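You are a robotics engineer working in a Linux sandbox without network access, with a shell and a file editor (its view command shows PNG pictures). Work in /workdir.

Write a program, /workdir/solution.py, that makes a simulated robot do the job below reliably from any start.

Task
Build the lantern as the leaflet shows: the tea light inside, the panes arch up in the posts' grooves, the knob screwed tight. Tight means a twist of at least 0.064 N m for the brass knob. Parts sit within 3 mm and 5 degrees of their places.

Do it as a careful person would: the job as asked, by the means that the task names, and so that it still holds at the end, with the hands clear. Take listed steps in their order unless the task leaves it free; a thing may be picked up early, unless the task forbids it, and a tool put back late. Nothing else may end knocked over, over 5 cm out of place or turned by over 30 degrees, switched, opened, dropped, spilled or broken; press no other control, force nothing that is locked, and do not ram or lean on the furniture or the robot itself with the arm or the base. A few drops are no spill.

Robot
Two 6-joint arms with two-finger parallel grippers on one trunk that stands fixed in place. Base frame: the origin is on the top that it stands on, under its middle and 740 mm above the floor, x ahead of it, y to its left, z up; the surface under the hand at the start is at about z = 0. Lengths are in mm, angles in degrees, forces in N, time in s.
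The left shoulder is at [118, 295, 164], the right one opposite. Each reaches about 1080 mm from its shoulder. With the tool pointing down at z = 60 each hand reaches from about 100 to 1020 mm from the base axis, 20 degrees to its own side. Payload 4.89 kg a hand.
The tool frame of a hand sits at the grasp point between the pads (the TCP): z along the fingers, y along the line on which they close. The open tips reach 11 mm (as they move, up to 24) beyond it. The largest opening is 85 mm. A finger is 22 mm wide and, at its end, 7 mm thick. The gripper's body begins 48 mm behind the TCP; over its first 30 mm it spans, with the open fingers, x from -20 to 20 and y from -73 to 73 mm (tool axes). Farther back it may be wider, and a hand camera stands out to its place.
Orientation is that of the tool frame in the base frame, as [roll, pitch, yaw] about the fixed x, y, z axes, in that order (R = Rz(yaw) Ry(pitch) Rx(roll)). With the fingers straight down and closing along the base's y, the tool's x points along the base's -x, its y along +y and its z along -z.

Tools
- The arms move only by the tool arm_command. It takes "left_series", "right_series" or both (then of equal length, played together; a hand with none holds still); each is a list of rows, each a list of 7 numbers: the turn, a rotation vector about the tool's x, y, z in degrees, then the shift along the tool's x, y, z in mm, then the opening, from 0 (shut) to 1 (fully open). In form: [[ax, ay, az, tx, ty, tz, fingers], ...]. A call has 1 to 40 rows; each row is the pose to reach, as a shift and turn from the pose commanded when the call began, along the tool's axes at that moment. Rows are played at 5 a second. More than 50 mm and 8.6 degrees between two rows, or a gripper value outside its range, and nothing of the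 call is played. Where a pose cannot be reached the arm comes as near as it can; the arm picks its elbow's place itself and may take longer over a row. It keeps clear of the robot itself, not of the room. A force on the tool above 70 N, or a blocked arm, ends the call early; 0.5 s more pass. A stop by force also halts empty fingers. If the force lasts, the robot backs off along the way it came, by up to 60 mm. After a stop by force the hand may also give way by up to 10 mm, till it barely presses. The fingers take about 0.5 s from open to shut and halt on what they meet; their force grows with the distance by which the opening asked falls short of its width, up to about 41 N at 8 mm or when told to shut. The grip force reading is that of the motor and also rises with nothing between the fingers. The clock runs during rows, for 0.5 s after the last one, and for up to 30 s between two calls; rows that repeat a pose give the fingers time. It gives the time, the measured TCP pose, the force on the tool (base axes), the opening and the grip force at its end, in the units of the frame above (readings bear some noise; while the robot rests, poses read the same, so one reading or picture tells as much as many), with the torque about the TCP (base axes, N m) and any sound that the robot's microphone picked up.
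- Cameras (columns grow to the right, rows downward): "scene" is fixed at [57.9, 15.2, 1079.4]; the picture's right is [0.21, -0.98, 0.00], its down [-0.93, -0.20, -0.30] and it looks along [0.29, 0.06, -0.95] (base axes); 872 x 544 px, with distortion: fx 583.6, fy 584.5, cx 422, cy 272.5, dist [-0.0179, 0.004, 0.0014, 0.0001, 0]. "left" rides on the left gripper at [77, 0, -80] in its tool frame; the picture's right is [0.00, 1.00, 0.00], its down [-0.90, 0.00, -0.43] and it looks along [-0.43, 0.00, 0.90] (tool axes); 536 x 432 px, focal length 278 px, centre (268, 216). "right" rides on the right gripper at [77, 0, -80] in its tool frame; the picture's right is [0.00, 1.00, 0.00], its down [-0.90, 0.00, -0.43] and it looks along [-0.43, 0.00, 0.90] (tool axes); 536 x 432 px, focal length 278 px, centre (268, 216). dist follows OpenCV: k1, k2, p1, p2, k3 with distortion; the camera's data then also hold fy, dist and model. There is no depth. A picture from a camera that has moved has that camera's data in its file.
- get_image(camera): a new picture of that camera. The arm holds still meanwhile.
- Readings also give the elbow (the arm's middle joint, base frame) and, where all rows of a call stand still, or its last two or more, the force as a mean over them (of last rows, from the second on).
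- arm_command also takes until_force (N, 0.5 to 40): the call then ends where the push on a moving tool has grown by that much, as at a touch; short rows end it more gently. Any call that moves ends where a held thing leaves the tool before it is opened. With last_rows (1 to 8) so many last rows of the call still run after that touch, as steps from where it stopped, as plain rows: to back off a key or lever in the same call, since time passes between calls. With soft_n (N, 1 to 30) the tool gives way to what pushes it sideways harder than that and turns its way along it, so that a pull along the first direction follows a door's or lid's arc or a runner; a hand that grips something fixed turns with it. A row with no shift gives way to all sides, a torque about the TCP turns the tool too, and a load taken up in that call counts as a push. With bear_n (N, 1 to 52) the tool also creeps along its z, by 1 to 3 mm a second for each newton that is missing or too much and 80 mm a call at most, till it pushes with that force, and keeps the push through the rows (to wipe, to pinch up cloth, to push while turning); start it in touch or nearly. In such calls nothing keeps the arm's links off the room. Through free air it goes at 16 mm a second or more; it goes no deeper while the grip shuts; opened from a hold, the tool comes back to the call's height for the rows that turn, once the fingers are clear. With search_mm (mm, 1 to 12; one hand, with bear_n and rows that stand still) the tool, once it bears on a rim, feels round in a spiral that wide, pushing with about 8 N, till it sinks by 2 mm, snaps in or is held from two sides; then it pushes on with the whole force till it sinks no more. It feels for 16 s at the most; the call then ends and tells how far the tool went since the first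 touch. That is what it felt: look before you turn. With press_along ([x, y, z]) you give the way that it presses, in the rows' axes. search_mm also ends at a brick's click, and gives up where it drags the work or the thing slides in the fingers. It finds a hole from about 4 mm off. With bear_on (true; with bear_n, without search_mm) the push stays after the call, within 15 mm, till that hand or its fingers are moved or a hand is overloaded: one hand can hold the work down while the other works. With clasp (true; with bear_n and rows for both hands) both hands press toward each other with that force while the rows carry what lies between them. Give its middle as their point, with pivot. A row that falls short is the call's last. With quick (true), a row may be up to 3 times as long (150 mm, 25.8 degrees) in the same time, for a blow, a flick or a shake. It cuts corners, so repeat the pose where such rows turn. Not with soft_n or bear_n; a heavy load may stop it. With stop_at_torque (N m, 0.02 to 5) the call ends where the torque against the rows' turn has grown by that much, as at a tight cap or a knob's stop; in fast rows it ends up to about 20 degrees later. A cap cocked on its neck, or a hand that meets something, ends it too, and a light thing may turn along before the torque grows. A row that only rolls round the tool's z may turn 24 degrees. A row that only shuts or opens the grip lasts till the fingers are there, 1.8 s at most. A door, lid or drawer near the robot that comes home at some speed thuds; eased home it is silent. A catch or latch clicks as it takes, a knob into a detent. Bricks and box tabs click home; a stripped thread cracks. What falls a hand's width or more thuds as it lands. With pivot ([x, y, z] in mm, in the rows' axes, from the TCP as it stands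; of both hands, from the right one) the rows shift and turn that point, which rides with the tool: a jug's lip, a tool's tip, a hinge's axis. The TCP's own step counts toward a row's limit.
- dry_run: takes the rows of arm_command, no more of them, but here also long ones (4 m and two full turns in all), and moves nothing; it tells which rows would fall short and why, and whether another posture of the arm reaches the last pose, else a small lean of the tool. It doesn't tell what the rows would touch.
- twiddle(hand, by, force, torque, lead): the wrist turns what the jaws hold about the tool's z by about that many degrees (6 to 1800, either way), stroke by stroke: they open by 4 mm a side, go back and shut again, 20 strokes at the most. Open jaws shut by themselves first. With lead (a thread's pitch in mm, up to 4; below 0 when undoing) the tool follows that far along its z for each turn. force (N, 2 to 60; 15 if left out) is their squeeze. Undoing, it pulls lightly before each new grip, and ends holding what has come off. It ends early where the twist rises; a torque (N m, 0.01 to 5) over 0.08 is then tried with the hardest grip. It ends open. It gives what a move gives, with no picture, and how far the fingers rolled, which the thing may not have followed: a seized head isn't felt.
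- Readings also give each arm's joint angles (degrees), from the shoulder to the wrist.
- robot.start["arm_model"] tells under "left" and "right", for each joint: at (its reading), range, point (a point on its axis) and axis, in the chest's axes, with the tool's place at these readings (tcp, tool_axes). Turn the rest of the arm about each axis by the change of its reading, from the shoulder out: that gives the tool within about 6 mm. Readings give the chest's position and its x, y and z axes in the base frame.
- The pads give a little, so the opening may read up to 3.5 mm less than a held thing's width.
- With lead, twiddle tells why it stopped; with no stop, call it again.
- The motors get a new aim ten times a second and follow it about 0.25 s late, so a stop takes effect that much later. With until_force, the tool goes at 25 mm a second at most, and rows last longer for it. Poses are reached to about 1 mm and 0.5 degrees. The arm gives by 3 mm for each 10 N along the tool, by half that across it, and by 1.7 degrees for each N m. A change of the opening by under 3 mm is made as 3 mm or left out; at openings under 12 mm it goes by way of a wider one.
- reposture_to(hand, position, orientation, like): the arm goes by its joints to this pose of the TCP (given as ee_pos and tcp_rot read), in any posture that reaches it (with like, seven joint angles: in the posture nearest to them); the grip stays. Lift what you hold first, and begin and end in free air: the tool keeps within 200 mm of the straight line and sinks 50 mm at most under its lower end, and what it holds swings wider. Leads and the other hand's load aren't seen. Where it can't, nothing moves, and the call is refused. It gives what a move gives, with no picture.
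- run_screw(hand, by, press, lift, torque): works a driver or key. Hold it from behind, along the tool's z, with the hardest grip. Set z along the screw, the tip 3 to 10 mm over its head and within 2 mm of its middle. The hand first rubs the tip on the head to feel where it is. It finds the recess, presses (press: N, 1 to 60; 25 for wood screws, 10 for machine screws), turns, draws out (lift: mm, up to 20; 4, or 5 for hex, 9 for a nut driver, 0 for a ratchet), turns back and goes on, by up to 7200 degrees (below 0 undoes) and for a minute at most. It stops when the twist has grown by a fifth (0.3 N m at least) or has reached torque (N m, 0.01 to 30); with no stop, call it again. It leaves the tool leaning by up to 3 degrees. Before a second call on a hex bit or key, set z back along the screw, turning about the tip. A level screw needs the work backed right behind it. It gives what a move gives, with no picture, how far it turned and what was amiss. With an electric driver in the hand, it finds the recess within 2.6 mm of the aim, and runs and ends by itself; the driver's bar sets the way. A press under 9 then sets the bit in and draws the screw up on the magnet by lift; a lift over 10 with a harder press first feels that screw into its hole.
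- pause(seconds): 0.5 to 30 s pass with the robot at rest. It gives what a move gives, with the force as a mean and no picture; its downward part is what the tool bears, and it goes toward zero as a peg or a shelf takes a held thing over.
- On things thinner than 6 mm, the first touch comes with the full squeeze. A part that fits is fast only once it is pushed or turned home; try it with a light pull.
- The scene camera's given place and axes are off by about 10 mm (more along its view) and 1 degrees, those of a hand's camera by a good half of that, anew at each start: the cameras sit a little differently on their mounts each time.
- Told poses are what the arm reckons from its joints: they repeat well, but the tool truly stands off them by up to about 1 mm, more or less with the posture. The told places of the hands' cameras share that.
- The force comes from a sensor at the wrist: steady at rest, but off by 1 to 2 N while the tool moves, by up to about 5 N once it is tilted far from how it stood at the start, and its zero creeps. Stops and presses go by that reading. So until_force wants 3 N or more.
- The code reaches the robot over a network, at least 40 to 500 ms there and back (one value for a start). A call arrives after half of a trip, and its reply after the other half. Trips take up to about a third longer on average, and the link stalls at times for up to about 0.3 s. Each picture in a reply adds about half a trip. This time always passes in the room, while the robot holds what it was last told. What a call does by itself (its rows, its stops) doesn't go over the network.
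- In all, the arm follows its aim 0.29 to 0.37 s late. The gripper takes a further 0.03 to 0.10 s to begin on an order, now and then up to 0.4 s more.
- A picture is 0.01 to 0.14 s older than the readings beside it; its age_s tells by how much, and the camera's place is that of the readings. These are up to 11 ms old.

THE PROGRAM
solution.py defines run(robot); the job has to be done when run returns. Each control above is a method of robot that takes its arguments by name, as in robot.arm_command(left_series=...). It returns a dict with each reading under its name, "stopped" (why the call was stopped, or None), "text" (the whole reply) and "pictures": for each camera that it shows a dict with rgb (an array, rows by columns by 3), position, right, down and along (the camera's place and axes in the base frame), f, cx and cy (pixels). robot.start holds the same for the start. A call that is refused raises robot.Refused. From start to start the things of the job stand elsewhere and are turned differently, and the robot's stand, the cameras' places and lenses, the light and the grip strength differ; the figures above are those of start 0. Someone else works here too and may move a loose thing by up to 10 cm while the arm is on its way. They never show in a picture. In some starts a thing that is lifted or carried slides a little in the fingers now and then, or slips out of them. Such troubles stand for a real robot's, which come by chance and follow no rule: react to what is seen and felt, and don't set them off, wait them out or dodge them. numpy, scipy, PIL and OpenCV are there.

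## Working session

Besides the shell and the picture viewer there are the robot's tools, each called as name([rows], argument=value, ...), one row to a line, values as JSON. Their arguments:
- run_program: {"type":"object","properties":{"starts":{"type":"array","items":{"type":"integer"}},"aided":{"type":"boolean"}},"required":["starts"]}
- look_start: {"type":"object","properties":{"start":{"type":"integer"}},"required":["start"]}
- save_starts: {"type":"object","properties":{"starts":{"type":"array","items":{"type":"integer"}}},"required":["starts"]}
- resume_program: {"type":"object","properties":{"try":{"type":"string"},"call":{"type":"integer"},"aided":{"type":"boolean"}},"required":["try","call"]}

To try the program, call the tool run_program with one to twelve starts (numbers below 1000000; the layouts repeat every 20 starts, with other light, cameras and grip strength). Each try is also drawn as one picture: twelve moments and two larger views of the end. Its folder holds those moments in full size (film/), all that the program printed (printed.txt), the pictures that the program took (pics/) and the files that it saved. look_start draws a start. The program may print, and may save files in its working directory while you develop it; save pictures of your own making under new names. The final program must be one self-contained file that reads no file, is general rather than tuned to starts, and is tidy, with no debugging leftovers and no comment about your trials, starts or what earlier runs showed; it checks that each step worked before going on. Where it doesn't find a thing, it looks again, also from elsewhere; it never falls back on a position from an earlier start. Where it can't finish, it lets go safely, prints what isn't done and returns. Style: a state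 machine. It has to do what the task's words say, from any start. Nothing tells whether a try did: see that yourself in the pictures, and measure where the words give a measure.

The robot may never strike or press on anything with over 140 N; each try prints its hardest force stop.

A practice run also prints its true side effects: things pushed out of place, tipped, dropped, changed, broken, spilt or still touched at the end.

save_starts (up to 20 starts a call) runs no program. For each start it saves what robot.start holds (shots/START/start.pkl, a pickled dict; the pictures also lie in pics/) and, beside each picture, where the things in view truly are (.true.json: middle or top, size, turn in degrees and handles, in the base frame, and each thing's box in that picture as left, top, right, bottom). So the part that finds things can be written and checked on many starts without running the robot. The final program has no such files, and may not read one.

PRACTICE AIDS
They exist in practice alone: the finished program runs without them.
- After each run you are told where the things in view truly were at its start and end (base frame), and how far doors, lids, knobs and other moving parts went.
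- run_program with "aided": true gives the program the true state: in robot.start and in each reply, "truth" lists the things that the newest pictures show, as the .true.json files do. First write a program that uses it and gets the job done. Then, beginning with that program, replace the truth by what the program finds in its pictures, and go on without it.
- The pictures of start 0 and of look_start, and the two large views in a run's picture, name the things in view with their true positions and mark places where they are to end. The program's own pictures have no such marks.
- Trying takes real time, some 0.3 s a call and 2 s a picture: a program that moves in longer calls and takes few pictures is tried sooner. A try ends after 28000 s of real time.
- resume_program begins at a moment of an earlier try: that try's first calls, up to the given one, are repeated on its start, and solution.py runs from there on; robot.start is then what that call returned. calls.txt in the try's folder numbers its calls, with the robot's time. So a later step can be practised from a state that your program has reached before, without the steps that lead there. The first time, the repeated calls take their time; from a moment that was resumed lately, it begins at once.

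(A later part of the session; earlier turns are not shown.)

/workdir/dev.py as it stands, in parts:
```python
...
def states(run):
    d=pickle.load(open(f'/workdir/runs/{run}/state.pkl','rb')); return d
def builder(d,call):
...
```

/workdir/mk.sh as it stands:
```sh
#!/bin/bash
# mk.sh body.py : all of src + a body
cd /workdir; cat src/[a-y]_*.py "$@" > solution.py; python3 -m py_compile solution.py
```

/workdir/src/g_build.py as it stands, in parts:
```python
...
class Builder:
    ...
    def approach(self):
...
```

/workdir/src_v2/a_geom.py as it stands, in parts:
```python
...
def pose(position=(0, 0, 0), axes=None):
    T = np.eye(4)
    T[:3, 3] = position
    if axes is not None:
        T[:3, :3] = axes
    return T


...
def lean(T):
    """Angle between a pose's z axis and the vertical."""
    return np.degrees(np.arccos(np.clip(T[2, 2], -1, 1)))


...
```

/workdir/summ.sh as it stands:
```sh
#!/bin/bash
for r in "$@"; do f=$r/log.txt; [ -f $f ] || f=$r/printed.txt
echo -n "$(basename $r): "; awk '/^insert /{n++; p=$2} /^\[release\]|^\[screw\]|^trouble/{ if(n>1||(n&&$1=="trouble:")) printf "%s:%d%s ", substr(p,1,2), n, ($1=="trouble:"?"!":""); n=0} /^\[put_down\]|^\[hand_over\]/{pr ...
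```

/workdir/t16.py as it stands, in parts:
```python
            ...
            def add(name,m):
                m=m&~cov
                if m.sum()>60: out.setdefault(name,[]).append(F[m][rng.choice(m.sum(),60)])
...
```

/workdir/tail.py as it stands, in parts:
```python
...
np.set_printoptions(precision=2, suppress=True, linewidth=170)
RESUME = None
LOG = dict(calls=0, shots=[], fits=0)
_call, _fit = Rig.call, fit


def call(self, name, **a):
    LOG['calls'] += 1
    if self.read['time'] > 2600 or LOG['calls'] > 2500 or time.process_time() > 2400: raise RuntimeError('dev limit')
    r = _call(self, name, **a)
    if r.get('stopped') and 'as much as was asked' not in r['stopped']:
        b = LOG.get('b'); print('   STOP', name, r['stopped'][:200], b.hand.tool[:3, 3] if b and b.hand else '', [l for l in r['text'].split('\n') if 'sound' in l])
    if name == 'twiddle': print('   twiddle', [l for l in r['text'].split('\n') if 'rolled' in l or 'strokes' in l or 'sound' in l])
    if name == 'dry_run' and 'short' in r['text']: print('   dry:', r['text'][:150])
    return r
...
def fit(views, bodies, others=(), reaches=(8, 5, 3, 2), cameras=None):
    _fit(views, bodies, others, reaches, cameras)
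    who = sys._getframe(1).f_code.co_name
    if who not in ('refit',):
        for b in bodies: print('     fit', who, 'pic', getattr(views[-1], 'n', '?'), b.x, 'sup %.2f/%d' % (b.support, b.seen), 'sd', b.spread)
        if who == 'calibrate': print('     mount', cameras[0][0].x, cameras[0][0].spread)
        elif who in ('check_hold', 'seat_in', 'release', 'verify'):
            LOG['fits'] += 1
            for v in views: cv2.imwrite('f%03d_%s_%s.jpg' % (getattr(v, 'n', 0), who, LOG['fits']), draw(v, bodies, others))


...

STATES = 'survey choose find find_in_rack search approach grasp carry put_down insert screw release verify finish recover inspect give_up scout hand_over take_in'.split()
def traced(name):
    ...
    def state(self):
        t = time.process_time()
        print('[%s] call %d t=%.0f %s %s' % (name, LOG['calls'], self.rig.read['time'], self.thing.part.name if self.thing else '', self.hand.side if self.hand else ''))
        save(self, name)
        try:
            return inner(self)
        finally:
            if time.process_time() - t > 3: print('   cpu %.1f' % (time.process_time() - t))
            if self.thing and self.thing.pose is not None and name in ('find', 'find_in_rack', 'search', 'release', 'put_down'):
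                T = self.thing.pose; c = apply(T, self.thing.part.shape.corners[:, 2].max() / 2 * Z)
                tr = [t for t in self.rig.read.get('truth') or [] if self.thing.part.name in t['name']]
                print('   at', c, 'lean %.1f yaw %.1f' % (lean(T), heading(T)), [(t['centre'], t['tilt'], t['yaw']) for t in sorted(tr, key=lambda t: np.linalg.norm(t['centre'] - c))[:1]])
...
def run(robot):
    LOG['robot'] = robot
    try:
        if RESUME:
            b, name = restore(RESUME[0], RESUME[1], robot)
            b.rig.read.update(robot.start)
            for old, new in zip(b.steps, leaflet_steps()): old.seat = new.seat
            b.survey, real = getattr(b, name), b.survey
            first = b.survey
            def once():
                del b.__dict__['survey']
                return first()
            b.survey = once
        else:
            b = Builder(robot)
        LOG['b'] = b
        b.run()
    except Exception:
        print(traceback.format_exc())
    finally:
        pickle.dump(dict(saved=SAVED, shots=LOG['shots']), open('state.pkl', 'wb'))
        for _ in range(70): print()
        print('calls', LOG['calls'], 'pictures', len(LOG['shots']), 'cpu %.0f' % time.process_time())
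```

```bash
cd /workdir && sed -n 1,330p src/g_build.py
```

```text
# ------------------------------------------------------------------ the job

SURE = 0.6
TWIST, PITCH = 0.1, 1.0
ATTEMPTS = 24
REGIONS = [(-120, 230), (60, 230), (0, 0), (-160, 0), (-120, -230), (60, -230), (-40, 450), (-40, -450)]


class Builder:
    """The state machine: each state is a method that returns the next one."""

    def __init__(self, robot):
        self.rig = Rig(robot)
        self.mishaps = (Trouble, robot.Refused)
        self.steps = leaflet_steps()
        self.world = self.pilot = None
        self.step = self.thing = self.hand = self.grip = None
        self.taken = None                 # the held part's pose in the tool's frame, as taken or as it has slid
        self.hold = None                  # the same as last seen; None while no part is held
        self.watched = False              # whether the other hand's camera is set on the seat
        self.views = []                   # the pictures in which the part was found
        self.missed = []                  # tool poses at which a grasp has failed
        self.dead_ends = []               # places at which a fallen part was looked for in vain
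        self.attempts = 0

    def run(self):
        state = self.survey
        while state:
            try:
                state = state()
            except self.mishaps as trouble:
                print("trouble:", trouble)
                state = self.recover
            self.attempts += state in (self.find, self.examine, self.hand_over, self.recover)
            if self.attempts > ATTEMPTS and state not in (self.finish, None):
                state = self.give_up

    # ---- getting to know the place

    def survey(self):
        for hand in self.rig.hands:
            hand.move(raised(hand.aim, max(0, 380 - hand.aim[2, 3])), hand.home)
        views = [hand.look() for hand in self.rig.hands] + [self.rig.scene()]
        foot, match = find_foot(views)
        if match < 0.45:
            raise Trouble("the lantern's foot is not in sight")
        self.world = World(foot, find_leaflet(views[:2], foot))
        self.pilot = Pilot(self.world)
        for hand in self.rig.hands:
            self.take_over(hand)
            self.calibrate(hand)
        for hand, view in zip(self.rig.hands, views):
            view.camera = hand.bias @ view.tool @ hand.mount
        for thing in self.world.things:
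            if thing.pose is None:
                thing.pose = self.spot(thing, views[:2])
        return self.choose

    def take_over(self, hand, busy=0.0):
        """Make a hand the working one, about at this y, and take the other out of its way."""
        self.hand, self.watched = hand, False
        self.pilot.park(self.rig.other(hand), busy)

    def calibrate(self, hand):
        """Find how the hand's camera sits, from pictures of the foot, and the foot with it."""
        world = self.world
        top = world.foot[:3, 3]
        poses = [pose(top + place, turn(Z, yaw) @ DOWN) for place, yaw in
                 (((-20, 0, 270), 0), ((0, 0, 130), -100), ((0, 70, 170), 0), ((0, -70, 170), 0), ((0, 0, 130), 100))]
        for axes, distance in ((turn(Y, 25) @ DOWN, 250), (turn(X, -25 * hand.outward) @ DOWN, 270)):
            poses.append(pose(top - axes @ apply(hand.mount, distance * Z), axes))
        views, wobbles = [], []
        for T in poses:
            if self.pilot.go(hand, T):
                view = hand.look()
                seen = Loose(world.foot, (4, 4, 4, 0.5, 0.5, 1), shape=FOOT)
                scan([view], seen, grid((26, 2), (26, 2), (20, 4), (0, 0), (0, 0), (2, 2)))
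                wobbles.append(Loose(np.eye(4), (0.3, 0.3, 0.3, 0.05, 0.05, 0.05)))
                wobbles[-1].x = untwist(inv(view.camera) @ world.foot @ inv(seen.pose) @ view.camera)
                views.append(view)
        foot = Loose(world.foot, (8, 8, 1, 0, 0, 2), shape=FOOT)
        mount = Loose(np.eye(4), (6, 6, 9, 0.6, 0.6, 0.5))
        fit(views, [foot], reaches=(5, 8, 5, 3, 2, 2), cameras=[[mount, wobble] for wobble in wobbles])
        if len(views) < 4 or foot.support < 0.5:
            raise Trouble(f"the {hand.side} camera does not show the foot well")
        hand.mount = hand.mount @ mount.pose
        if hand is self.rig.hands[0]:
            world.move_foot(upright((*foot.pose[:2, 3], FOOT_TOP), heading(foot.pose)))
        correction = world.foot @ inv(foot.pose)
        hand.bias, hand.aim = correction @ hand.bias, correction @ hand.aim

    # ---- finding the next part

    def choose(self):
        self.attempts, self.missed, self.dead_ends = 0, [], []
        self.step = next((step for step in self.steps if step.thing is None), None)
        if self.step is None:
            return self.finish
        built = [step.thing for step in self.steps]
        self.thing = next(t for t in self.world.things if t.part is self.step.part and t not in built)
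        return self.find

    def spot(self, thing, views):
        """The likeliest pose of a loose thing in any of the views, or None."""
        known, foot, part = self.world.known(thing), self.world.foot, thing.part
        last = [] if thing.pose is None else [apply(thing.pose, part.middle)]
        found = [recognise([view], part, place, known, foot)
                 for view in views for place in sightings(view, part, known, foot)[:3] + last]
        T, sure = max(found, key=lambda f: f[1], default=(None, 0.0))
        return T if sure > SURE else None

    def look_near(self, points, without, **options):
        """A picture of points by the nearer hand, or else by the other."""
        y = points[:, 1].mean()
        for hand in sorted(self.rig.hands, key=lambda hand: -hand.outward * y):
            self.take_over(hand, y)
            hand.opening = OPEN
            if self.pilot.face(hand, points, without, **options):
                return hand.look()
        raise Trouble(f"no hand can look for the {self.thing.part.name}")

    def find(self):
        thing, part = self.thing, self.thing.part
        if thing.stand is not None:
            return self.find_in_rack
        if thing.pose is None or thing.fallen:
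            return self.search
        first = self.look_near(apply(thing.pose, part.points[::12]), [thing])
        self.views = [first]
        thing.pose = self.spot(thing, self.views)
        if thing.pose is None:
            return self.search
        if self.pilot.face(self.hand, apply(thing.pose, part.points[::12]), [thing],
                           not_along(thing.pose[:3, 3] - first.camera[:3, 3])):
            self.views.append(self.hand.look())
            T, sure = recognise(self.views, part, apply(thing.pose, part.middle), self.world.known(thing), self.world.foot, 6)
            if sure < SURE:
                raise Trouble(f"the {part.name} is not where it was")
            thing.pose = T
        return self.approach

    def find_in_rack(self):
        thing, part = self.thing, self.thing.part
        points = apply(thing.stand, part.points[::12])
        options = {"dislike": not_along(thing.stand[:3, 0])} if part is PANE else {}
        self.views = [self.look_near(points[points[:, 2] > 40], [thing], **options)]
        body = in_rack(self.views, part, thing.stand, self.world.known(thing))
        if body.support < 0.55:
            thing.stand, thing.fallen = None, True
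            return self.search
        T = grooves_forward(self.views, body.pose) if part is POST else body.pose
        thing.pose, thing.fallen = upright(T[:3, 3], heading(T)), False
        return self.approach

    def wide_views(self):
        """Pictures of where the part was last, of the whole work top, and of each region of it."""
        world, thing = self.world, self.thing
        if thing.pose is not None:
            yield self.look_near(square(80, 30, apply(thing.pose, thing.part.middle)), world.things, distance=280)
        for hand in self.rig.hands:
            hand.opening = OPEN
            self.take_over(hand)
            if self.pilot.go(hand, hand.home):
                yield hand.look()
        for place in REGIONS:
            with contextlib.suppress(Trouble):
                yield self.look_near(apply(world.foot, square(120, 0, place)), world.things, distance=280)

    def search(self):
        world, thing = self.world, self.thing
        for view in self.wide_views():
            if not thing.fallen:
                T = self.spot(thing, [view])
                if T is not None:
                    thing.pose = T
                    return self.find
                continue
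            for place in sightings(view, thing.part, world.alike(thing), world.foot):
                if all(np.linalg.norm(place - other) > 25 for other in self.dead_ends):
                    self.views, self.dead_ends = [view], self.dead_ends + [place]
                    thing.pose = pose(place - thing.part.middle)
                    return self.examine
        thing.fallen, self.dead_ends = True, []
        raise Trouble(f"the {thing.part.name} is not in sight")

    def examine(self):
        """Make out how a fallen part lies, from several sides."""
        world, thing, part = self.world, self.thing, self.thing.part
        known, masks, seat = world.known(thing), world.alike(thing), world.foot @ self.step.seat
        points, guesses = apply(thing.pose, part.middle) + square(30, 10), [seat]
        for distance in (250, 210, 190):
            sights = [points.mean(0) - view.camera[:3, 3] for view in self.views]
            self.views.append(self.look_near(points, [thing], dislike=unlike(sights), distance=distance))
            thing.pose, sure = unravel(self.views, part, points.mean(0), known, masks, world.foot, guesses)
            points, guesses = apply(thing.pose, part.points[::12]), [thing.pose]
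            if sure < SURE - 0.15:
                break
        if sure < SURE:
            return self.search
        self.dead_ends = []
        if part is POST:
            thing.pose = grooves_forward(self.views, thing.pose if lean(thing.pose) < 90 else thing.pose @ part.flip)
        distance, angle = misfit(part, seat, thing.pose)
        if part is KNOB and angle < 8 and distance < 8.5:
            return self.resume_screwing
        if part is not KNOB and angle < 3 and distance < 2.5 and (part is not POST or gap(seat, thing.pose)[1] < 45):
            return self.accept
        return self.approach

    # ---- taking hold

    def seats(self, hand, hold):
        """Turns about its seat with which the part, held so, can be seated, the best first."""
        part, options = self.step.part, []
        if 180 - lean(hold) > (3 if part is KNOB else 20):
            return []
        for yaw in [0] if part is POST else np.arange(0, 360, 360 / part.turns if part.turns else 30):
            T = self.world.foot @ self.step.seat @ spin(Z, yaw) @ inv(hold)
            room = self.pilot.room_at(hand, T, part.pinches[0].width + 12, self.thing)
            if room > 1.5:
                options.append((abs(hand.posture(T)[-1]) / 10 - min(room, 10), yaw))
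        return [yaw for _, yaw in sorted(options)]

    def rests(self, hand, hold, pinch, standing):
        """Poses in which the part, held so, can be put down, standing or lying, with room to take it again."""
        part, foot = self.thing.part, self.world.foot
        handy = apply(foot, (-40, 110 * hand.outward, 0))
        spots = sorted(self.world.free_spots(self.thing, (part.radius if standing else part.size / 2) + 26),
                       key=lambda place: np.linalg.norm(place - handy))
        for place, yaw in itertools.product(spots[:24:3], range(0, 360, 45)):
            axes = turn(Z, yaw) if standing else turn(Z, yaw) @ swing(hold[2, :3], -Z)
            if not standing:
                axes = swing(axes[:, 2], np.cross(axes @ hold[1, :3], Z) * np.sign(axes[:, 2] @ np.cross(axes @ hold[1, :3], Z))) @ axes
            T = resting(part, axes[None], place, foot)
            again = [grip for grip in grips(part) if abs(grip.slant - (0 if standing else 45)) < 1 and lean(T @ grip.pose) > 133]
            if self.pilot.room_at(hand, T @ inv(hold), pinch.opening, self.thing) > 1.5 and (
                    not again or any(self.room_for(hand, T, grip.drawn_back()[-1]) for grip in again[:10])):
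                yield T

    def room_for(self, hand, T, grip):
        """The room that a hand has for a grip on the part at T; 0 if it is too little."""
        pinch = grip.pinch
        tool = T @ grip.pose @ shift(0, 0, -5 * pinch.flush)
        room = self.pilot.room_at(hand, tool, pinch.opening, self.thing)
        if room < 2 or self.world.room(apply(tool, hand_points(round(pinch.width))), self.thing) < 0.8:
            return 0.0
        return room if self.pilot.room_at(hand, tool @ shift(0, 0, -25), pinch.opening, self.thing) > 2 else 0.0

    def detour(self, hand, grip):
        """What it costs to get the part, held so, into a grip for seating; None where there is no way."""
        part, hold = self.thing.part, inv(grip.pose)
        if part not in (POST, PANE) and grip.slant < 60 and next(self.rests(hand, hold, grip.pinch, True), None) is not None:
            return 30 + grip.slant / 2
        if any(any(partners(part, hold @ end, grip.pinch)) for end in self.ends()):
            return 90 + 60 * grip.pinch.flush
        return 120 + grip.slant / 4 if part.rolls and grip.slant > 60 else None

    def ends(self):
        """A post may go in either end up."""
        return [np.eye(4)] + [POST.flip] * (self.thing.part is POST)

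    def usable_grips(self, hand):
        """The best few (cost, hand, grip) with which a hand can take the part and get on with it."""
        thing, options = self.thing, []
        for grip in grips(thing.part):
            T = thing.pose @ grip.pose
            if lean(T) > 115 and abs(T[2, 1]) < (0.14 if thing.part.rolls and lean(thing.pose) > 55 else 0.9):
                failures = sum(gap(T, other)[0] < 12 and gap(T, other)[1] < 20 for other in self.missed)
                options.append((180 - lean(T) + 0.03 * gap(T, hand.aim)[1] + 40 * failures + 15 * (hand is not self.hand), grip))
        usable, detours = [], {}
        for cost, grip in sorted(options, key=lambda option: option[0]):
            if len(usable) > 5 and cost > min(c for c, _, _ in usable):
                break
            rooms = ((self.room_for(hand, thing.pose, g), k, g) for k, g in enumerate(grip.drawn_back()))
            room, backs, grip = next((found for found in rooms if found[0]), (0, 0, None))
            if not room:
                continue
            cost += 3 * max(0, 8 - room) + 5 * backs
            if self.seats(hand, inv(grip.pose)):
                usable.append((cost + grip.slant / 2, hand, grip))
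                continue
            if grip.kind not in detours:
                detours[grip.kind] = self.detour(hand, grip)
            if detours[grip.kind]:
                usable.append((cost + detours[grip.kind], hand, grip))
        return sorted(usable, key=lambda option: option[0])[:8]

    def stand_off(self, grip):
        """How far back along its axis a hand waits before it takes a grip."""
        behind = apply(inv(grip.pose), self.thing.part.shape.corners)[:, 2].min()
        return shift(0, 0, -np.clip(tip_reach(grip.pinch.opening) + 18 - behind, 30, 70))

    def approach(self):
        thing = self.thing
        options = self.usable_grips(self.hand)
        if not options or options[0][0] > 15:
            options += self.usable_grips(self.rig.other(self.hand))
        for _, hand, grip in sorted(options, key=lambda option: option[0]):
            T = thing.pose @ grip.pose
            self.take_over(hand, T[1, 3])
            hand.opening = grip.pinch.opening
            if self.pilot.go(hand, T @ self.stand_off(grip), [T]):
                self.grip = grip
                return self.grasp
            self.missed.append(T)
        raise Trouble(f"no way to take hold of the {thing.part.name}")

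    def look_again(self):
        """Make sure from close by that the part is still there, and find it more exactly."""
        world, thing, part = self.world, self.thing, self.thing.part
        known = world.known(thing)
        self.views.append(self.hand.look())
        if thing.stand is not None:
            body = in_rack(self.views, part, thing.pose, known)
            T, sure = upright(body.pose[:3, 3], heading(body.pose)), body.support + 0.1
        elif thing.fallen:
            T = refit(self.views, part, thing.pose, known, (2, 2, 2, 2, 2, 2), (3, 2)).pose
            body = refit(self.views[-1:], part, T, known, (0.4, 0.4, 0.4, 0.2, 0.2, 0.2), (3, 2))
            T, sure = body.pose, judge(self.views[-1:], part, body, known, world.alike(thing)) + 0.1
        else:
            T, sure = refine(self.views, part, thing.pose, known, world.foot)
        if sure < SURE:
            raise Trouble(f"the {part.name} is not where it was")
        thing.pose = T if part.turns else pose(T[:3, 3], swing(thing.pose[:3, 2], T[:3, 2]) @ thing.pose[:3, :3])

    def close_on(self, hand, T, pinch):
        """Go in to the tool pose T and shut the fingers on the part."""
        name = self.thing.part.name
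        goal = T @ shift(0, 0, -4 * pinch.flush)
```

```bash
cd /workdir && sed -n 331,640p src/g_build.py
```

```text
        if hand.move(goal @ shift(0, 0, 5 - gap(hand.aim, goal)[0]), goal, step=4, until_force=6):
            raise Trouble(f"the fingers met something on the way to the {name}")
        if pinch.flush:
            hand.move(T @ shift(0, 0, 8), step=0.6, until_force=3)
            hand.move(hand.aim @ shift(0, 0, tip_reach(pinch.opening) - tip_reach(pinch.width) + 0.5))
        hand.set_fingers(0)
        if not hand.holds(pinch.width):
            raise Trouble(f"the fingers missed the {name}")

    def grasp(self):
        thing, hand = self.thing, self.hand
        self.look_again()
        T = thing.pose @ self.grip.pose
        self.missed.append(T)
        self.close_on(hand, T, self.grip.pinch)
        self.missed.pop()
        self.hold = self.taken = inv(self.grip.pose)
        thing.pose = None
        hand.move(raised(hand.aim, 25), step=5)
        return self.carry

    def is_holding(self):
        return self.hold is not None and self.hand.holds(self.grip.pinch.width)

    def check_hold(self, views):
        """See how the part sits in the fingers; it may have slid and turned between the pads."""
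        part, tool, known = self.thing.part, views[0].tool, self.world.known()
        if not self.is_holding():
            raise Trouble(f"the {part.name} has left the fingers")
        depth, gain = (1.0, 0.08) if len(views) > 1 else (0.25, 0.15)
        turning = 0 if part is KNOB else 12
        bodies = [Loose(tool @ self.taken, sigma, tool @ shift(0, 0, 12), part.shape)
                  for sigma in ((1, 0.3, depth, 0.1, 0.7, 0.1), (8, 0.3, 8, 0.1, 0.7 + 0.6 * turning, 0.1))]
        scan(views, bodies[1], grid((8, 1), (0, 0), (12, 1), (0, 0), (turning, 1), (0, 0)), known)
        for body in bodies:
            fit(views, [body], known, reaches=(3, 2, 2))
        still, slid = bodies
        self.hold = inv(tool) @ still.pose
        if slid.support > max(still.support + gain, 0.65):
            self.hold = self.taken = inv(tool) @ slid.pose

    def relabel(self, S):
        """Count the held part as turned by S, in which it is alike."""
        self.hold, self.taken = self.hold @ S, self.taken @ S

    # ---- carrying

    def carry(self):
        hand, part = self.hand, self.thing.part
        for yaw in self.seats(hand, self.hold):
            seat = self.world.foot @ self.step.seat @ spin(Z, yaw)
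            over = raised(seat, part.entry + 25) @ inv(self.hold)
            if self.pilot.go(hand, over, [seat @ inv(self.hold)], apply(self.hold, part.points)):
                self.relabel(spin(Z, -yaw))
                return self.insert
        if self.grip.slant > 60 or part in (POST, PANE):
            for end in self.ends():
                if any(partners(part, self.hold @ end, self.grip.pinch)):
                    self.relabel(end)
                    return self.hand_over
        return self.put_down

    def put_down(self):
        hand, thing, part, pinch = self.hand, self.thing, self.thing.part, self.grip.pinch
        rests = itertools.chain.from_iterable(itertools.islice(self.rests(hand, self.hold, pinch, standing), 16)
                                              for standing in (True, False)[part is PANE:])
        for T in rests:
            if self.pilot.go(hand, raised(T, 25) @ inv(self.hold), [T @ inv(self.hold)], apply(self.hold, part.points)):
                break
        else:
            raise Trouble(f"no place to put the {part.name} down")
        self.check_hold([hand.look()])
        hand.move(raised(T, 8) @ inv(self.hold), step=8)
        hand.move(raised(T, -8) @ inv(self.hold), step=1, until_force=3)
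        thing.stand, thing.fallen = None, part in (POST, PANE)
        self.let_go(pinch.opening)
        return self.find

    def let_go(self, opening):
        hand = self.hand
        self.thing.pose, self.hold = hand.tool @ self.hold, None
        hand.set_fingers(opening)
        hand.move(hand.aim @ shift(0, 0, -55), step=10)

    def meetings(self):
        """Poses of the held part in free air in which the other hand can take it by any of several grips, the best first."""
        giver, taker, part = self.hand, self.rig.other(self.hand), self.thing.part
        takes, options = list(itertools.islice(partners(part, self.hold, self.grip.pinch), 0, None, 1 if part.turns else 3)), []
        for x, tilt, yaw, roll in itertools.product((380, 320), (45, 65, 90), (0, 25, -25), range(0, 360, 30)):
            axes = turn(Z, yaw) @ turn(X, -giver.outward * tilt) @ DOWN @ turn(Z, roll)
            T = pose((x, 0, 310) - axes @ apply(self.hold, part.middle), axes)
            reach = (T @ self.hold @ takes[0].pose)[:3, 2]
            if reach[1] * giver.outward > 0.3 and reach[2] < 0.1:
                options.append((max(tilt, np.degrees(np.arccos(-reach[2]))) + 0.3 * abs(yaw) + 0.02 * gap(T, giver.aim)[1], T))
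        for _, T in sorted(options, key=lambda option: option[0]):
            if self.pilot.room_at(giver, T, self.grip.pinch.opening) > 20:
                possible = [grip for grip in takes if self.pilot.room_at(taker, T @ self.hold @ grip.pose, OPEN) > 20]
                if possible:
                    yield T @ self.hold, possible

    def hand_over(self):
        """Pass the part to the other hand, which takes it the right way for seating."""
        giver, taker, thing, part = self.hand, self.rig.other(self.hand), self.thing, self.thing.part
        for T, takes in itertools.islice(self.meetings(), 0, 12, 2):
            thing.pose = None
            self.take_over(giver)
            if not self.pilot.go(giver, T @ inv(self.hold), load=apply(self.hold, part.points)):
                continue
            thing.pose, taker.opening = T, takes[0].pinch.opening
            grip = next((g for g in takes if self.pilot.go(taker, T @ g.pose @ self.stand_off(g), [T @ g.pose])), None)
            thing.pose = None
            if grip:
                break
        else:
            return self.put_down
        views = [giver.look(), taker.look()]
        self.check_hold(views)
        T = giver.tool @ self.hold
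        self.close_on(taker, T @ grip.pose, grip.pinch)
        spare, self.hand, self.grip = self.grip.pinch.opening, taker, grip
        self.hold = self.taken = inv(grip.pose)
        if part is POST:
            self.relabel(inv(T) @ grooves_forward(views[1:], T))
        giver.set_fingers(spare)
        giver.move(giver.aim @ shift(0, 0, -60), step=10)
        thing.pose = T
        self.take_over(taker)
        thing.pose = None
        return self.carry

    # ---- seating

    def watch(self):
        """Set the other hand's camera on the held part and its seat, from the side."""
        hand, other, part = self.hand, self.rig.other(self.hand), self.thing.part
        tool, foot = hand.tool, self.world.foot
        points = apply(tool @ self.hold, part.points[::12])
        own_sight = unit(points.mean(0) - apply(tool, hand.mount[:3, 3]))
        gripper = [(finger_solids(hand.width) + HAND_SOLIDS, tool)]

        def dislike(sight, T):
            slant = 200 * (1 - abs(sight @ tool[:3, 1])) if part is PANE else 120 * (sight @ own_sight) ** 2
            return (slant + 100 * hidden(gripper, apply(T, other.mount[:3, 3]), points, 0).mean()
                    + 200 * max(0, sight[1] * other.outward + 0.3) + 5 * max(0, 190 - np.linalg.norm((T - foot)[:2, 3])))

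        other.opening = OPEN
        self.watched = self.pilot.face(other, points - 15 * Z, self.world.things, dislike, distance=300)

    def look_at_seat(self):
        return [self.hand.look()] + ([self.rig.other(self.hand).look()] if self.watched else [])

    def seat_in(self, views):
        """Where the step's seat is, by pictures of the foot and of the parts that carry it; later views are trued to the first."""
        world, step = self.world, self.step
        load = [] if self.hold is None else [(self.thing.part.shape.solids, views[0].tool @ self.hold)]
        things = [carrier.thing for carrier in step.carriers]
        covered = step.part in (ROOF, KNOB)
        if covered:
            base = Loose(things[0].pose, (1, 1, 0.7, 0.2, 0.2, 1), shape=things[0].part.shape)
        else:
            base = Loose(world.foot, (1, 1, 0.7, 0.1, 0.1, 0.2), shape=FOOT)
        wobbles = [Loose(np.eye(4), (1, 1, 1, 0.15, 0.15, 0.15)) for _ in views[1:]]
        fit(views, [base], (world.known(*things) if covered else world.known()[1:]) + load,
            (3, 2, 2) if things else (4, 3, 2, 2), [[]] + [[wobble] for wobble in wobbles])
        for view, wobble in zip(views[1:], wobbles):
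            view.camera = view.camera @ wobble.pose
        foot = base.pose @ inv(base.guess) @ world.foot
        if covered or not things:
            return foot @ step.seat
        bodies = [Loose(foot @ carrier.seat, (0.7, 0.7, 0.4, 0.4, 0.4, 0.8), shape=carrier.part.shape)
                  for carrier in step.carriers]
        fit(views, bodies, world.known(*things) + load, reaches=(4, 3, 2, 2))
        top = square(16, things[0].part.hull[0].high[2])
        planned, seen = (np.vstack([apply(T, top) for T in poses])
                         for poses in zip(*[(body.guess, body.pose) for body in bodies]))
        return level_match(planned, seen) @ foot @ step.seat

    def align(self):
        """Look at the held part and at its seat, which is returned."""
        views = self.look_at_seat()
        seat = self.seat_in(views)
        self.check_hold(views)
        return seat

    def insert(self):
        hand, part = self.hand, self.thing.part
        self.watch()
        hand.move(raised(self.align(), part.entry + 7) @ inv(self.hold), step=8)
        for k, offsets in enumerate(probe_offsets(part)):
            seat = self.align()
            for offset in offsets:
                aim = pose((seat @ inv(self.hold))[:3, :3] @ (*offset, 0)) @ seat
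                way = corner_first_way(aim, part.entry, (-1) ** k) if part is PANE else straight_way(aim, part.entry)
                hand.move(raised(way[0], 2) @ inv(self.hold), step=4)
                hand.play([T @ inv(self.hold) for T in way], until_force=4)
                above = (hand.tool @ self.hold - seat)[2, 3]
                print("insert", part.name, np.array(offset), "above", round(above, 2), hand.force)
                if above < (8 if part is KNOB else min(4.5, part.entry - 3.5)):
                    return self.screw if part is KNOB else self.release
                hand.move(raised(hand.aim, part.entry + 7 - above), step=5)
        raise Trouble(f"the {part.name} does not go in")

    def release(self):
        self.let_go(self.grip.pinch.width + 12)
        return self.verify

    def over_knob(self, place, yaw):
        """The tool's pose for turning the knob, with the tips just above the roof."""
        height = (self.world.foot @ self.step.seat)[2, 3] + 3.7 + tip_reach(KNOB.pinches[0].width)
        return pose((*place[:2], height), turn(Z, yaw) @ DOWN)

    def resume_screwing(self):
        """Set the fingers round a knob that is on its thread already."""
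        hand, pinch = self.hand, KNOB.pinches[0]
        hand.opening = pinch.opening
        for yaw in (0, 90, -90):
            T = self.over_knob(self.thing.pose[:3, 3], yaw)
            if self.pilot.go(hand, raised(T, 45), [T]):
                self.close_on(hand, T, pinch)
                self.hold = inv(T) @ self.thing.pose
                return self.screw
        raise Trouble("no way to take hold of the knob")

    def screw(self):
        """Turn the knob in short spells, each from a fresh grip, till it twice holds the twist."""
        hand, thing, tight = self.hand, self.thing, 0
        thing.pose, thing.fallen, self.hold = hand.tool @ self.hold, True, None
        spot = self.over_knob(thing.pose[:3, 3], heading(hand.tool @ pose(axes=DOWN)))
        self.take_over(hand)
        for _ in range(10):
            stopped = self.rig.call("twiddle", hand=hand.side, by=450, torque=TWIST, lead=PITCH)["stopped"] or ""
            hand.aim = hand.tool
            hand.set_fingers(KNOB.pinches[0].width + 10, rows=2)
            tight = tight + 1 if "rose to the torque" in stopped else 0
            if tight == 2:
                hand.move(hand.aim @ shift(0, 0, -55), step=10)
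                return self.verify
            if "shut on nothing" in stopped:
                break
            hand.move(spot, step=5)
        raise Trouble("the knob does not get tight")

    def verify(self):
        thing, part = self.thing, self.thing.part
        thing.pose, thing.stand, thing.fallen = None, None, True
        views = self.look_at_seat()
        seat = self.seat_in(views)
        body = Loose(seat, (1.5, 1.5, 2, 1, 1, 1.5), shape=part.shape)
        fit(views, [body], self.world.known(), reaches=(4, 3, 2, 2))
        thing.pose = grooves_forward(views[:1], body.pose) if part is POST else body.pose
        distance, angle = misfit(part, seat, body.pose)
        print("seated", part.name, body.x, round(body.support, 2), body.seen, round(distance, 1), round(angle, 1))
        if body.support < 0.6 or distance > 3 or angle > 4 or gap(seat, thing.pose)[1] > 45:
            raise Trouble(f"the {part.name} is not seen in its place")
        return self.accept

    def accept(self):
        self.thing.pose, self.step.thing = self.world.foot @ self.step.seat, self.thing
        return self.choose

    # ---- trouble, and the end

    def recover(self):
        hand, thing = self.hand, self.thing
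        if thing is None:
            return self.survey
        hand.aim = hand.tool
        if self.is_holding():
            other = self.rig.other(hand)
            other.aim = other.tool
            if gap(other.tool, hand.tool)[0] < 150:
                other.set_fingers(OPEN)
                other.move(other.aim @ shift(0, 0, -60), step=10)
            thing.pose = None
            hand.move(raised(hand.aim, np.clip(300 - hand.aim[2, 3], 0, 25)), step=5)
            self.take_over(hand)
            return self.carry
        if self.hold is not None:
            middle = apply(hand.tool @ self.hold, thing.part.middle)
            thing.pose, thing.fallen, self.hold = pose((*middle[:2], BOARD_TOP)), True, None
        for hand in self.rig.hands:
            hand.aim = hand.tool
            hand.set_fingers(max(hand.width, 20 if self.grip is None else self.grip.pinch.opening))
            if self.world.room(apply(hand.tool, hand_points(round(hand.opening)))) < 20:
                hand.move(hand.aim @ shift(0, 0, -40), step=10)
        return self.find

    def give_up(self):
        with contextlib.suppress(*self.mishaps):
            if self.is_holding():
                self.put_down()
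        return self.finish

    def finish(self):
        for hand in self.rig.hands if self.pilot else ():
            with contextlib.suppress(*self.mishaps):
                self.pilot.park(hand)
        left = [step.part.name for step in self.steps if step.thing is None]
        print("not done: " + ", ".join(left) if left else "the lantern is built")


def run(robot):
    Builder(robot).run()
```

```bash
cd /workdir && python3 - <<'E'
s=open('tail.py').read()
s=s.replace("""RESUME = None
""","""RESUME = None
DROP = None
_print, _logf = print, open('log.txt', 'w', buffering=1)
TROUBLES = []
def print(*a, **k):
    _print(*a, **k, file=_logf)
    if a and a[0] == 'trouble:': TROUBLES.append(str(a[1])[:60])
    if a and isinstance(a[0], str) and (a[0].startswith('not done') or a[0].startswith('the lantern is') or a[0].startswith('Traceback')): TROUBLES.append(a[0][-200:])
""",1)
s=s.replace("self.read['time'] > 2600 or LOG['calls'] > 2500 or time.process_time() > 2400","self.read['time'] > 3600 or LOG['calls'] > 3000 or time.process_time() > 2600")
s=s.replace("STATES = 'survey choose find find_in_rack search approach grasp carry put_down insert screw release verify finish recover inspect give_up scout hand_over take_in'.split()",
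"STATES = 'survey choose find find_in_rack search examine approach grasp carry put_down insert screw resume_screwing release verify finish recover give_up hand_over'.split()")
s=s.replace("name in ('find', 'find_in_rack', 'search', 'release', 'put_down')","name in ('find', 'find_in_rack', 'search', 'examine', 'release', 'put_down')")
s=s.replace("""        for _ in range(70): print()
        print('calls', LOG['calls'], 'pictures', len(LOG['shots']), 'cpu %.0f' % time.process_time())""",
"""        print('calls', LOG['calls'], 'pictures', len(LOG['shots']), 'cpu %.0f' % time.process_time())
        _print(len(TROUBLES) - 1, 'troubles;', TROUBLES[-1:])""")
s=s.replace("""    if who not in ('refit',):""","""    if who not in ('refit', 'unravel'):""")
open('tail.py','w').write(s)
E
./mk.sh tail.py && echo ok; cat t20.py | head -40; ls runs | tail -20; nproc; free -g
```

```text
ok
from dev import *
d=states('013_start12')
for call,(name,_,n) in sorted(d['saved'].items()):
    if name not in ('insert','approach'): continue
    b=builder(d,call); b.missed=[]; b.watched=False
    for h in b.rig.hands:
        h.move=(lambda h:(lambda *g,**o: setattr(h,'aim',g[-1])))(h)
    t=time.time()
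    if name=='insert':
        b.watch(); o=b.rig.other(b.hand); P=apply(b.hand.tool@b.hold,b.thing.part.middle); eye=apply(o.aim,o.mount[:3,3]); s=unit(P-eye)
        print(call,b.thing.part.name,b.hand.side,b.watched,'tool',o.aim[:3,3]-b.world.foot[:3,3],'lean %.0f'%lean(o.aim),'sight',s,'in tool',s@b.hand.tool[:3,:3],'d %.0f t %.1f'%(np.linalg.norm(P-eye),time.time()-t))
    else:
        r=b.approach(); print('   approach',b.thing.part.name,b.hand.side,'t %.1f'%(time.time()-t))
013_start11
013_start12
013_start13
013_start5
013_start6
013_start8
013_start9
014_start9
015_start0
015_start1
015_start11
015_start14
015_start15
015_start16
015_start17
015_start18
015_start19
015_start5
015_start6
015_start8
2
               total        used        free      shared  buff/cache   available
Mem:               3           0           3           0           0           3
Swap:              0           0           0
```

```bash
cd /workdir && cat > t23.py <<'E'
from dev import *
def patch(b):
    b.dead_ends=[]; b.taken=b.hold
    if b.world:
        for t in b.world.things: t.fallen=False
    for h in b.rig.hands:
        h.move=(lambda h:(lambda *g,**o: setattr(h,'aim',g[-1])))(h)
    return b
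for run in sys.argv[1:]:
  d=states(run)
  seen=set()
  for call,(name,_,n) in sorted(d['saved'].items()):
    if name not in ('approach',): continue
    b=patch(builder(d,call)); b.missed=[]
    if (b.thing.part.name,round(lean(b.thing.pose)/10)) in seen: continue
    seen.add((b.thing.part.name,round(lean(b.thing.pose)/10)))
    t=time.time()
    try: r=b.approach()
    except Trouble as e: print(run,call,'TROUBLE',e); continue
    print(run,call,'approach',b.thing.part.name,'lean %.0f'%lean(b.thing.pose),b.hand.side,b.grip.kind,'slant %.0f'%b.grip.slant,'toollean %.0f'%lean(b.thing.pose@b.grip.pose),'t %.1f'%(time.time()-t))
E
python3 t23.py 015_start19 015_start5 015_start16 015_start8 2>&1 | tail -50
```

```text
015_start19 57 approach candle holder lean 0 left (0, 0, 0.0) slant 0 toollean 180 t 0.9
015_start19 86 approach tea light lean 90 left (1, 0, -100.0) slant 100 toollean 168 t 2.4
015_start5 59 approach candle holder lean 0 left (0, 0, 0.0) slant 0 toollean 180 t 0.8
015_start5 91 approach tea light lean 90 left (0, 0, -55.0) slant 55 toollean 145 t 3.2
015_start5 202 approach tea light lean 0 left (0, 0, 0.0) slant 0 toollean 180 t 0.7
015_start5 228 approach post lean 0 left (0, 0, 0.0) slant 0 toollean 180 t 0.5
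015_start5 334 approach pane lean 0 right (0, 0, 0.0) slant 0 toollean 180 t 0.6
015_start5 446 approach frame lean 7 left (0, 0, 8.0) slant 8 toollean 178 t 0.8
015_start5 475 approach roof lean 0 right (0, 0, 0.0) slant 0 toollean 180 t 0.5
015_start5 505 approach knob lean 0 right (0, 0, 0.0) slant 0 toollean 180 t 1.6
015_start16 65 approach candle holder lean 0 left (0, 0, 0.0) slant 0 toollean 180 t 0.6
015_start16 102 approach tea light lean 90 right (1, 0, -90.0) slant 90 toollean 173 t 2.0
015_start16 141 approach tea light lean 0 right (0, 0, 0.0) slant 0 toollean 180 t 0.6
015_start16 167 approach post lean 0 left (0, 0, 0.0) slant 0 toollean 180 t 0.1
015_start16 274 approach pane lean 0 right (0, 0, 0.0) slant 0 toollean 180 t 0.2
015_start16 417 approach frame lean 0 right (0, 0, 0.0) slant 0 toollean 180 t 0.4
015_start16 446 approach roof lean 0 right (0, 0, 0.0) slant 0 toollean 180 t 0.3
015_start16 475 approach knob lean 0 left (0, 0, 0.0) slant 0 toollean 180 t 1.0
015_start8 64 approach candle holder lean 0 right (0, 0, 0.0) slant 0 toollean 180 t 2.0
015_start8 108 approach tea light lean 0 left (0, 0, 0.0) slant 0 toollean 180 t 0.6
015_start8 134 approach post lean 0 left (0, 0, 0.0) slant 0 toollean 180 t 0.1
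015_start8 240 approach pane lean 0 right (0, 0, 0.0) slant 0 toollean 180 t 0.2
015_start8 353 approach frame lean 0 right (0, 180, 0.0) slant 0 toollean 180 t 0.5
015_start8 383 approach roof lean 15 right (0, 0, 16.0) slant 16 toollean 179 t 0.9
015_start8 412 approach knob lean 0 left (0, 0, -8.0) slant 8 toollean 172 t 8.4
```

run_program(starts=[19,0,6,5], aided=true)

```text
start 19: the program ran to its end; ended at 865 s after 453 calls; force stops 0; side effects: none; picture: runs/016_start19/film.png
truly, at the start (base frame, mm): brass candle holder middle [309.0, 331.0, 19.0], turned 142.0 degrees; battery tea light middle [193.0, 277.0, 19.0], turned 85.0 degrees; grooved post middle [375.0, 305.0, 69.0], turned -90.0 degrees; grooved post middle [445.0, 305.0, 69.0], turned 0.0 degrees; grooved post middle [375.0, 235.0, 69.0], turned 0.0 degrees; grooved post middle [445.0, 235.0, 69.0], turned 180.0 degrees; stamped acetate pane middle [448.0, -110.0, 61.0], turned -90.0 degrees; stamped acetate pane middle [378.0, -110.0, 61.0], turned -90.0 degrees; stamped acetate pane middle [448.0, -220.0, 61.0], turned -90.0 degrees; stamped acetate pane middle [378.0, -220.0, 61.0], turned -90.0 degrees; square lantern frame middle [239.0, 54.0, 16.0], turned -30.0 degrees; lantern roof middle [307.0, -115.0, 38.0], turned 78.0 degrees; brass knob middle [240.0, 188.0, 22.0], turned 8.0 degrees; lantern leaflet middle [640.0, 55.0, 133.0], turned -90.0 degrees; lantern foot middle [385.0, 55.0, 19.0], turned -90.0 degrees; lantern board middle [375.0, 55.0, 14.0], turned -90.0 degrees
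truly, at the end (base frame, mm): brass candle holder middle [386.0, 55.0, 32.0], turned 172.0 degrees; battery tea light middle [386.0, 55.0, 52.0], turned -59.0 degrees; grooved post middle [425.0, 15.0, 74.0], turned -91.0 degrees; grooved post middle [345.0, 95.0, 74.0], turned 89.0 degrees; grooved post middle [345.0, 15.0, 74.0], turned -180.0 degrees; stamped acetate pane middle [345.0, 55.0, 81.0], turned 91.0 degrees; stamped acetate pane middle [385.0, 15.0, 81.0], turned 180.0 degrees; square lantern frame middle [385.0, 55.0, 132.0], turned 179.0 degrees; lantern roof middle [385.0, 55.0, 161.0], turned 88.0 degrees; brass knob middle [385.0, 55.0, 193.0], turned 7.0 degrees
0 troubles; ['the lantern is built']

start 0: the program ran to its end; ended at 883 s after 465 calls; force stops 0; side effects: none; picture: runs/016_start0/film.png
truly, at the start (base frame, mm): brass candle holder middle [219.0, 208.0, 15.0], turned 39.0 degrees; battery tea light middle [300.0, 185.0, 36.0], turned -15.0 degrees; grooved post middle [375.0, 305.0, 69.0], turned -90.0 degrees; grooved post middle [445.0, 305.0, 69.0], turned 0.0 degrees; grooved post middle [375.0, 235.0, 69.0], turned 0.0 degrees; grooved post middle [445.0, 235.0, 69.0], turned 180.0 degrees; stamped acetate pane middle [448.0, -110.0, 61.0], turned -90.0 degrees; stamped acetate pane middle [378.0, -110.0, 61.0], turned -90.0 degrees; stamped acetate pane middle [448.0, -220.0, 61.0], turned -90.0 degrees; stamped acetate pane middle [378.0, -220.0, 61.0], turned -90.0 degrees; square lantern frame middle [295.0, -90.0, 16.0], turned -90.0 degrees; lantern roof middle [239.0, 48.0, 38.0], turned -22.0 degrees; brass knob middle [217.0, 331.0, 13.0], turned 105.0 degrees; lantern leaflet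 middle [637.0, -14.0, 133.0], turned -92.0 degrees; lantern foot middle [385.0, 55.0, 19.0], turned -90.0 degrees; lantern board middle [375.0, 55.0, 14.0], turned -90.0 degrees
truly, at the end (base frame, mm): brass candle holder middle [385.0, 55.0, 32.0], turned -171.0 degrees; battery tea light middle [386.0, 55.0, 52.0], turned -135.0 degrees; grooved post middle [425.0, 15.0, 74.0], turned -90.0 degrees; grooved post middle [345.0, 95.0, 74.0], turned 90.0 degrees; grooved post middle [345.0, 15.0, 74.0], turned 180.0 degrees; stamped acetate pane middle [345.0, 55.0, 81.0], turned -90.0 degrees; stamped acetate pane middle [385.0, 15.0, 81.0], turned -179.0 degrees; square lantern frame middle [385.0, 55.0, 132.0], turned 179.0 degrees; lantern roof middle [385.0, 55.0, 161.0], turned -91.0 degrees; brass knob middle [385.0, 55.0, 193.0], turned 163.0 degrees
0 troubles; ['the lantern is built']

start 6: the program ran to its end; ended at 1126 s after 702 calls; force stops 0; side effects: none; picture: runs/016_start6/film.png
truly, at the start (base frame, mm): brass candle holder middle [151.0, 187.0, 19.0], turned -69.0 degrees; battery tea light middle [185.0, -4.0, 36.0], turned -66.0 degrees; grooved post middle [275.0, 155.0, 69.0], turned -90.0 degrees; grooved post middle [345.0, 155.0, 69.0], turned 0.0 degrees; grooved post middle [275.0, 85.0, 69.0], turned 0.0 degrees; grooved post middle [345.0, 85.0, 69.0], turned -180.0 degrees; stamped acetate pane middle [349.0, -260.0, 61.0], turned -90.0 degrees; stamped acetate pane middle [279.0, -260.0, 61.0], turned -90.0 degrees; stamped acetate pane middle [351.0, -370.0, 61.0], turned -90.0 degrees; stamped acetate pane middle [281.0, -370.0, 61.0], turned -90.0 degrees; square lantern frame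 middle [196.0, -240.0, 16.0], turned -90.0 degrees; lantern roof middle [193.0, -372.0, 38.0], turned -90.0 degrees; brass knob middle [165.0, -151.0, 22.0], turned -45.0 degrees; lantern leaflet middle [532.0, -82.0, 133.0], turned -90.0 degrees; lantern foot middle [286.0, -95.0, 19.0], turned -90.0 degrees; lantern board middle [276.0, -95.0, 14.0], turned -90.0 degrees
truly, at the end (base frame, mm): brass candle holder middle [285.0, -95.0, 32.0], turned 141.0 degrees; battery tea light middle [285.0, -95.0, 52.0], turned 115.0 degrees; grooved post middle [326.0, -135.0, 74.0], turned -90.0 degrees; grooved post middle [246.0, -55.0, 74.0], turned 91.0 degrees; grooved post middle [246.0, -135.0, 74.0], turned 180.0 degrees; grooved post middle [326.0, -55.0, 74.0], turned 0.0 degrees; stamped acetate pane middle [246.0, -95.0, 81.0], turned 90.0 degrees; stamped acetate pane middle [286.0, -55.0, 81.0], turned 0.0 degrees; stamped acetate pane middle [326.0, -94.0, 81.0], turned 90.0 degrees; stamped acetate pane middle [287.0, -135.0, 81.0], turned 0.0 degrees; square lantern frame middle [287.0, -95.0, 132.0], turned 90.0 degrees; lantern roof middle [88.0, -179.0, 24.0], turned -90.0 degrees; brass knob middle [165.0, -151.0, 22.0], turned -45.0 degrees
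0 troubles; ['not done: roof, knob']

start 5: the program ran to its end; ended at 1007 s after 530 calls; force stops 0; side effects: none; picture: runs/016_start5/film.png
truly, at the start (base frame, mm): brass candle holder middle [501.0, 272.0, 19.0], turned 145.0 degrees; battery tea light middle [194.0, 297.0, 19.0], turned 84.0 degrees; grooved post middle [375.0, 255.0, 69.0], turned -90.0 degrees; grooved post middle [445.0, 255.0, 69.0], turned 0.0 degrees; grooved post middle [375.0, 185.0, 69.0], turned 0.0 degrees; grooved post middle [445.0, 185.0, 69.0], turned 180.0 degrees; stamped acetate pane middle [448.0, -160.0, 61.0], turned -90.0 degrees; stamped acetate pane middle [378.0, -160.0, 61.0], turned -90.0 degrees; stamped acetate pane middle [448.0, -270.0, 61.0], turned -90.0 degrees; stamped acetate pane middle [378.0, -270.0, 61.0], turned -90.0 degrees; square lantern frame middle [214.0, 68.0, 14.0], turned 7.0 degrees; lantern roof middle [273.0, -181.0, 38.0], turned -101.0 degrees; brass knob middle [210.0, -70.0, 13.0], turned -115.0 degrees; lantern leaflet middle [637.0, -2.0, 133.0], turned -91.0 degrees; lantern foot middle [385.0, 5.0, 19.0], turned -90.0 degrees; lantern board middle [375.0, 5.0, 14.0], turned -90.0 degrees
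truly, at the end (base frame, mm): brass candle holder middle [385.0, 5.0, 32.0], turned -67.0 degrees; battery tea light middle [385.0, 6.0, 52.0], turned -149.0 degrees; grooved post middle [422.0, -38.0, 74.0], turned -95.0 degrees; grooved post middle [349.0, 48.0, 74.0], turned 85.0 degrees; grooved post middle [343.0, -32.0, 74.0], turned 175.0 degrees; grooved post middle [428.0, 42.0, 74.0], turned -5.0 degrees; stamped acetate pane middle [345.0, 8.0, 81.0], turned -94.0 degrees; stamped acetate pane middle [389.0, 45.0, 81.0], turned -5.0 degrees; stamped acetate pane middle [425.0, 1.0, 81.0], turned 86.0 degrees; stamped acetate pane middle [383.0, -35.0, 81.0], turned 176.0 degrees; square lantern frame middle [385.0, 5.0, 132.0], turned -5.0 degrees; lantern roof middle [386.0, 5.0, 161.0], turned -96.0 degrees; brass knob middle [386.0, 5.0, 193.0], turned -92.0 degrees
2 troubles; ['the lantern is built']
```

```bash
cd /workdir && ./summ.sh runs/016_*; grep -n "roof" runs/016_start6/log.txt | head -60; tail -32 runs/016_start5/log.txt | cut -c1-200
```

```text
016_start0: po:3 po:2 put_(knob) 
016_start19: hand(tea) po:2 po:2 
016_start5: put_(tea) hand(tea) po:9 
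      1 trouble: stopped in row 6 (left hand): the held thing left the tool; the commanded pose is now the measured one
      1 trouble: the tea light is not where it was
016_start6: po:6 po:4 po:5 pa:2 put_(roof) 
346:[find] call 412 t=700 roof right
349:[approach] call 420 t=717 roof right
356:[grasp] call 432 t=735 roof right
357:[carry] call 436 t=742 roof right
358:[put_down] call 436 t=742 roof right
364:[find] call 446 t=765 roof right
365:[search] call 449 t=767 roof right
367:[find] call 458 t=780 roof right
368:[search] call 461 t=785 roof right
370:[find] call 469 t=795 roof right
371:[search] call 472 t=800 roof right
373:[find] call 480 t=810 roof right
374:[search] call 483 t=815 roof right
376:[find] call 491 t=826 roof right
377:[search] call 494 t=831 roof right
379:[find] call 502 t=841 roof right
380:[search] call 505 t=846 roof right
382:[find] call 513 t=857 roof right
383:[search] call 516 t=862 roof right
385:[find] call 524 t=872 roof right
386:[search] call 527 t=877 roof right
388:[find] call 535 t=888 roof right
389:[search] call 538 t=894 roof right
391:[find] call 546 t=904 roof right
392:[search] call 549 t=910 roof right
394:[find] call 557 t=920 roof right
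395:[search] call 560 t=925 roof right
397:[find] call 568 t=936 roof right
398:[search] call 571 t=941 roof right
400:[find] call 579 t=952 roof right
401:[search] call 582 t=957 roof right
403:[find] call 590 t=968 roof right
404:[search] call 593 t=973 roof right
406:[find] call 601 t=983 roof right
407:[search] call 604 t=988 roof right
409:[find] call 612 t=998 roof right
410:[search] call 615 t=1003 roof right
412:[find] call 623 t=1014 roof right
413:[search] call 626 t=1018 roof right
415:[find] call 634 t=1029 roof right
416:[search] call 637 t=1034 roof right
418:[find] call 645 t=1045 roof right
419:[search] call 648 t=1050 roof right
421:[find] call 656 t=1061 roof right
422:[search] call 659 t=1066 roof right
424:[find] call 667 t=1077 roof right
425:[search] call 670 t=1082 roof right
427:[find] call 678 t=1092 roof right
428:[search] call 681 t=1097 roof right
430:[find] call 689 t=1108 roof right
431:[search] call 692 t=1112 roof right
433:[give_up] call 700 t=1123 roof right
434:[finish] call 700 t=1123 roof right
435:not done: roof, knob
   cpu 3.6
   at [209.61 -69.54  12.92] lean 0.1 yaw -0.1 [([210.0, -70.0, 13.0], 0, -115.0)]
[approach] call 490 t=790 knob right
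[grasp] call 492 t=796 knob right
[carry] call 496 t=802 knob right
[insert] call 498 t=806 knob right
     true-held [ 0.86 -0.3   0.4 ] tilt 0 vs 0.2 w 23.7
     fit seat_in pic 136 [ 0.99 -0.39 -0.66  0.02 -0.16  0.05] sup 0.84/537 sd [0.05 0.05 0.11 0.1  0.1  0.06]
     fit check_hold pic 136 [ 0.68  0.08 -0.52 -0.01  0.08  0.  ] sup 0.86/133 sd [0.09 0.07 0.1  0.1  0.3  0.1 ]
     fit check_hold pic 136 [ 0.7   0.07 -0.55 -0.    0.13  0.  ] sup 0.89/132 sd [0.09 0.07 0.1  0.1  0.3  0.1 ]
     true-held [-0.75 -0.03  0.62] tilt 0 vs 0.2 w 23.7
     fit seat_in pic 138 [ 0.82 -0.61 -0.58 -0.08 -0.04  0.05] sup 0.79/473 sd [0.05 0.04 0.1  0.11 0.12 0.06]
     fit check_hold pic 138 [ 0.5   0.09 -0.24 -0.01  0.11  0.  ] sup 0.83/134 sd [0.1  0.08 0.13 0.1  0.34 0.1 ]
     fit check_hold pic 138 [ 0.56  0.05 -0.34 -0.    0.18  0.  ] sup 0.83/132 sd [0.11 0.08 0.13 0.1  0.33 0.1 ]
insert knob [0 0] above 6.73 [-0.2  1.6  0.8]
[screw] call 507 t=815 knob right
   twiddle ['fingers rolled: 450.0', 'strokes: 4']
   twiddle ['fingers rolled: 450.0', 'strokes: 4']
   twiddle ['fingers rolled: 450.0', 'strokes: 4']
   twiddle ['fingers rolled: 450.0', 'strokes: 4']
   STOP twiddle the twist at the wrist rose to the torque asked for [385.37   4.66 207.83] []
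   twiddle ['fingers rolled: 365.0', 'strokes: 5']
   STOP twiddle the twist at the wrist rose to the torque asked for [386.27   4.06 208.03] []
   twiddle ['fingers rolled: 1.0', 'strokes: 2']
[verify] call 527 t=1004 knob right
     fit seat_in pic 139 [-0.28  0.46  0.45  0.06 -0.05 -0.38] sup 0.19/309 sd [0.18 0.16 0.4  0.16 0.17 0.19]
     fit verify pic 139 [ 0.51 -0.77  0.83 -0.57 -0.2   0.  ] sup 0.96/117 sd [0.21 0.15 0.42 0.48 0.51 1.5 ]
seated knob [ 0.51 -0.77  0.83 -0.57 -0.2   0.  ] 0.96 117 1.1 0.6
[choose] call 528 t=1004 knob right
[finish] call 528 t=1004 knob right
the lantern is built
calls 530 pictures 140 cpu 119
```

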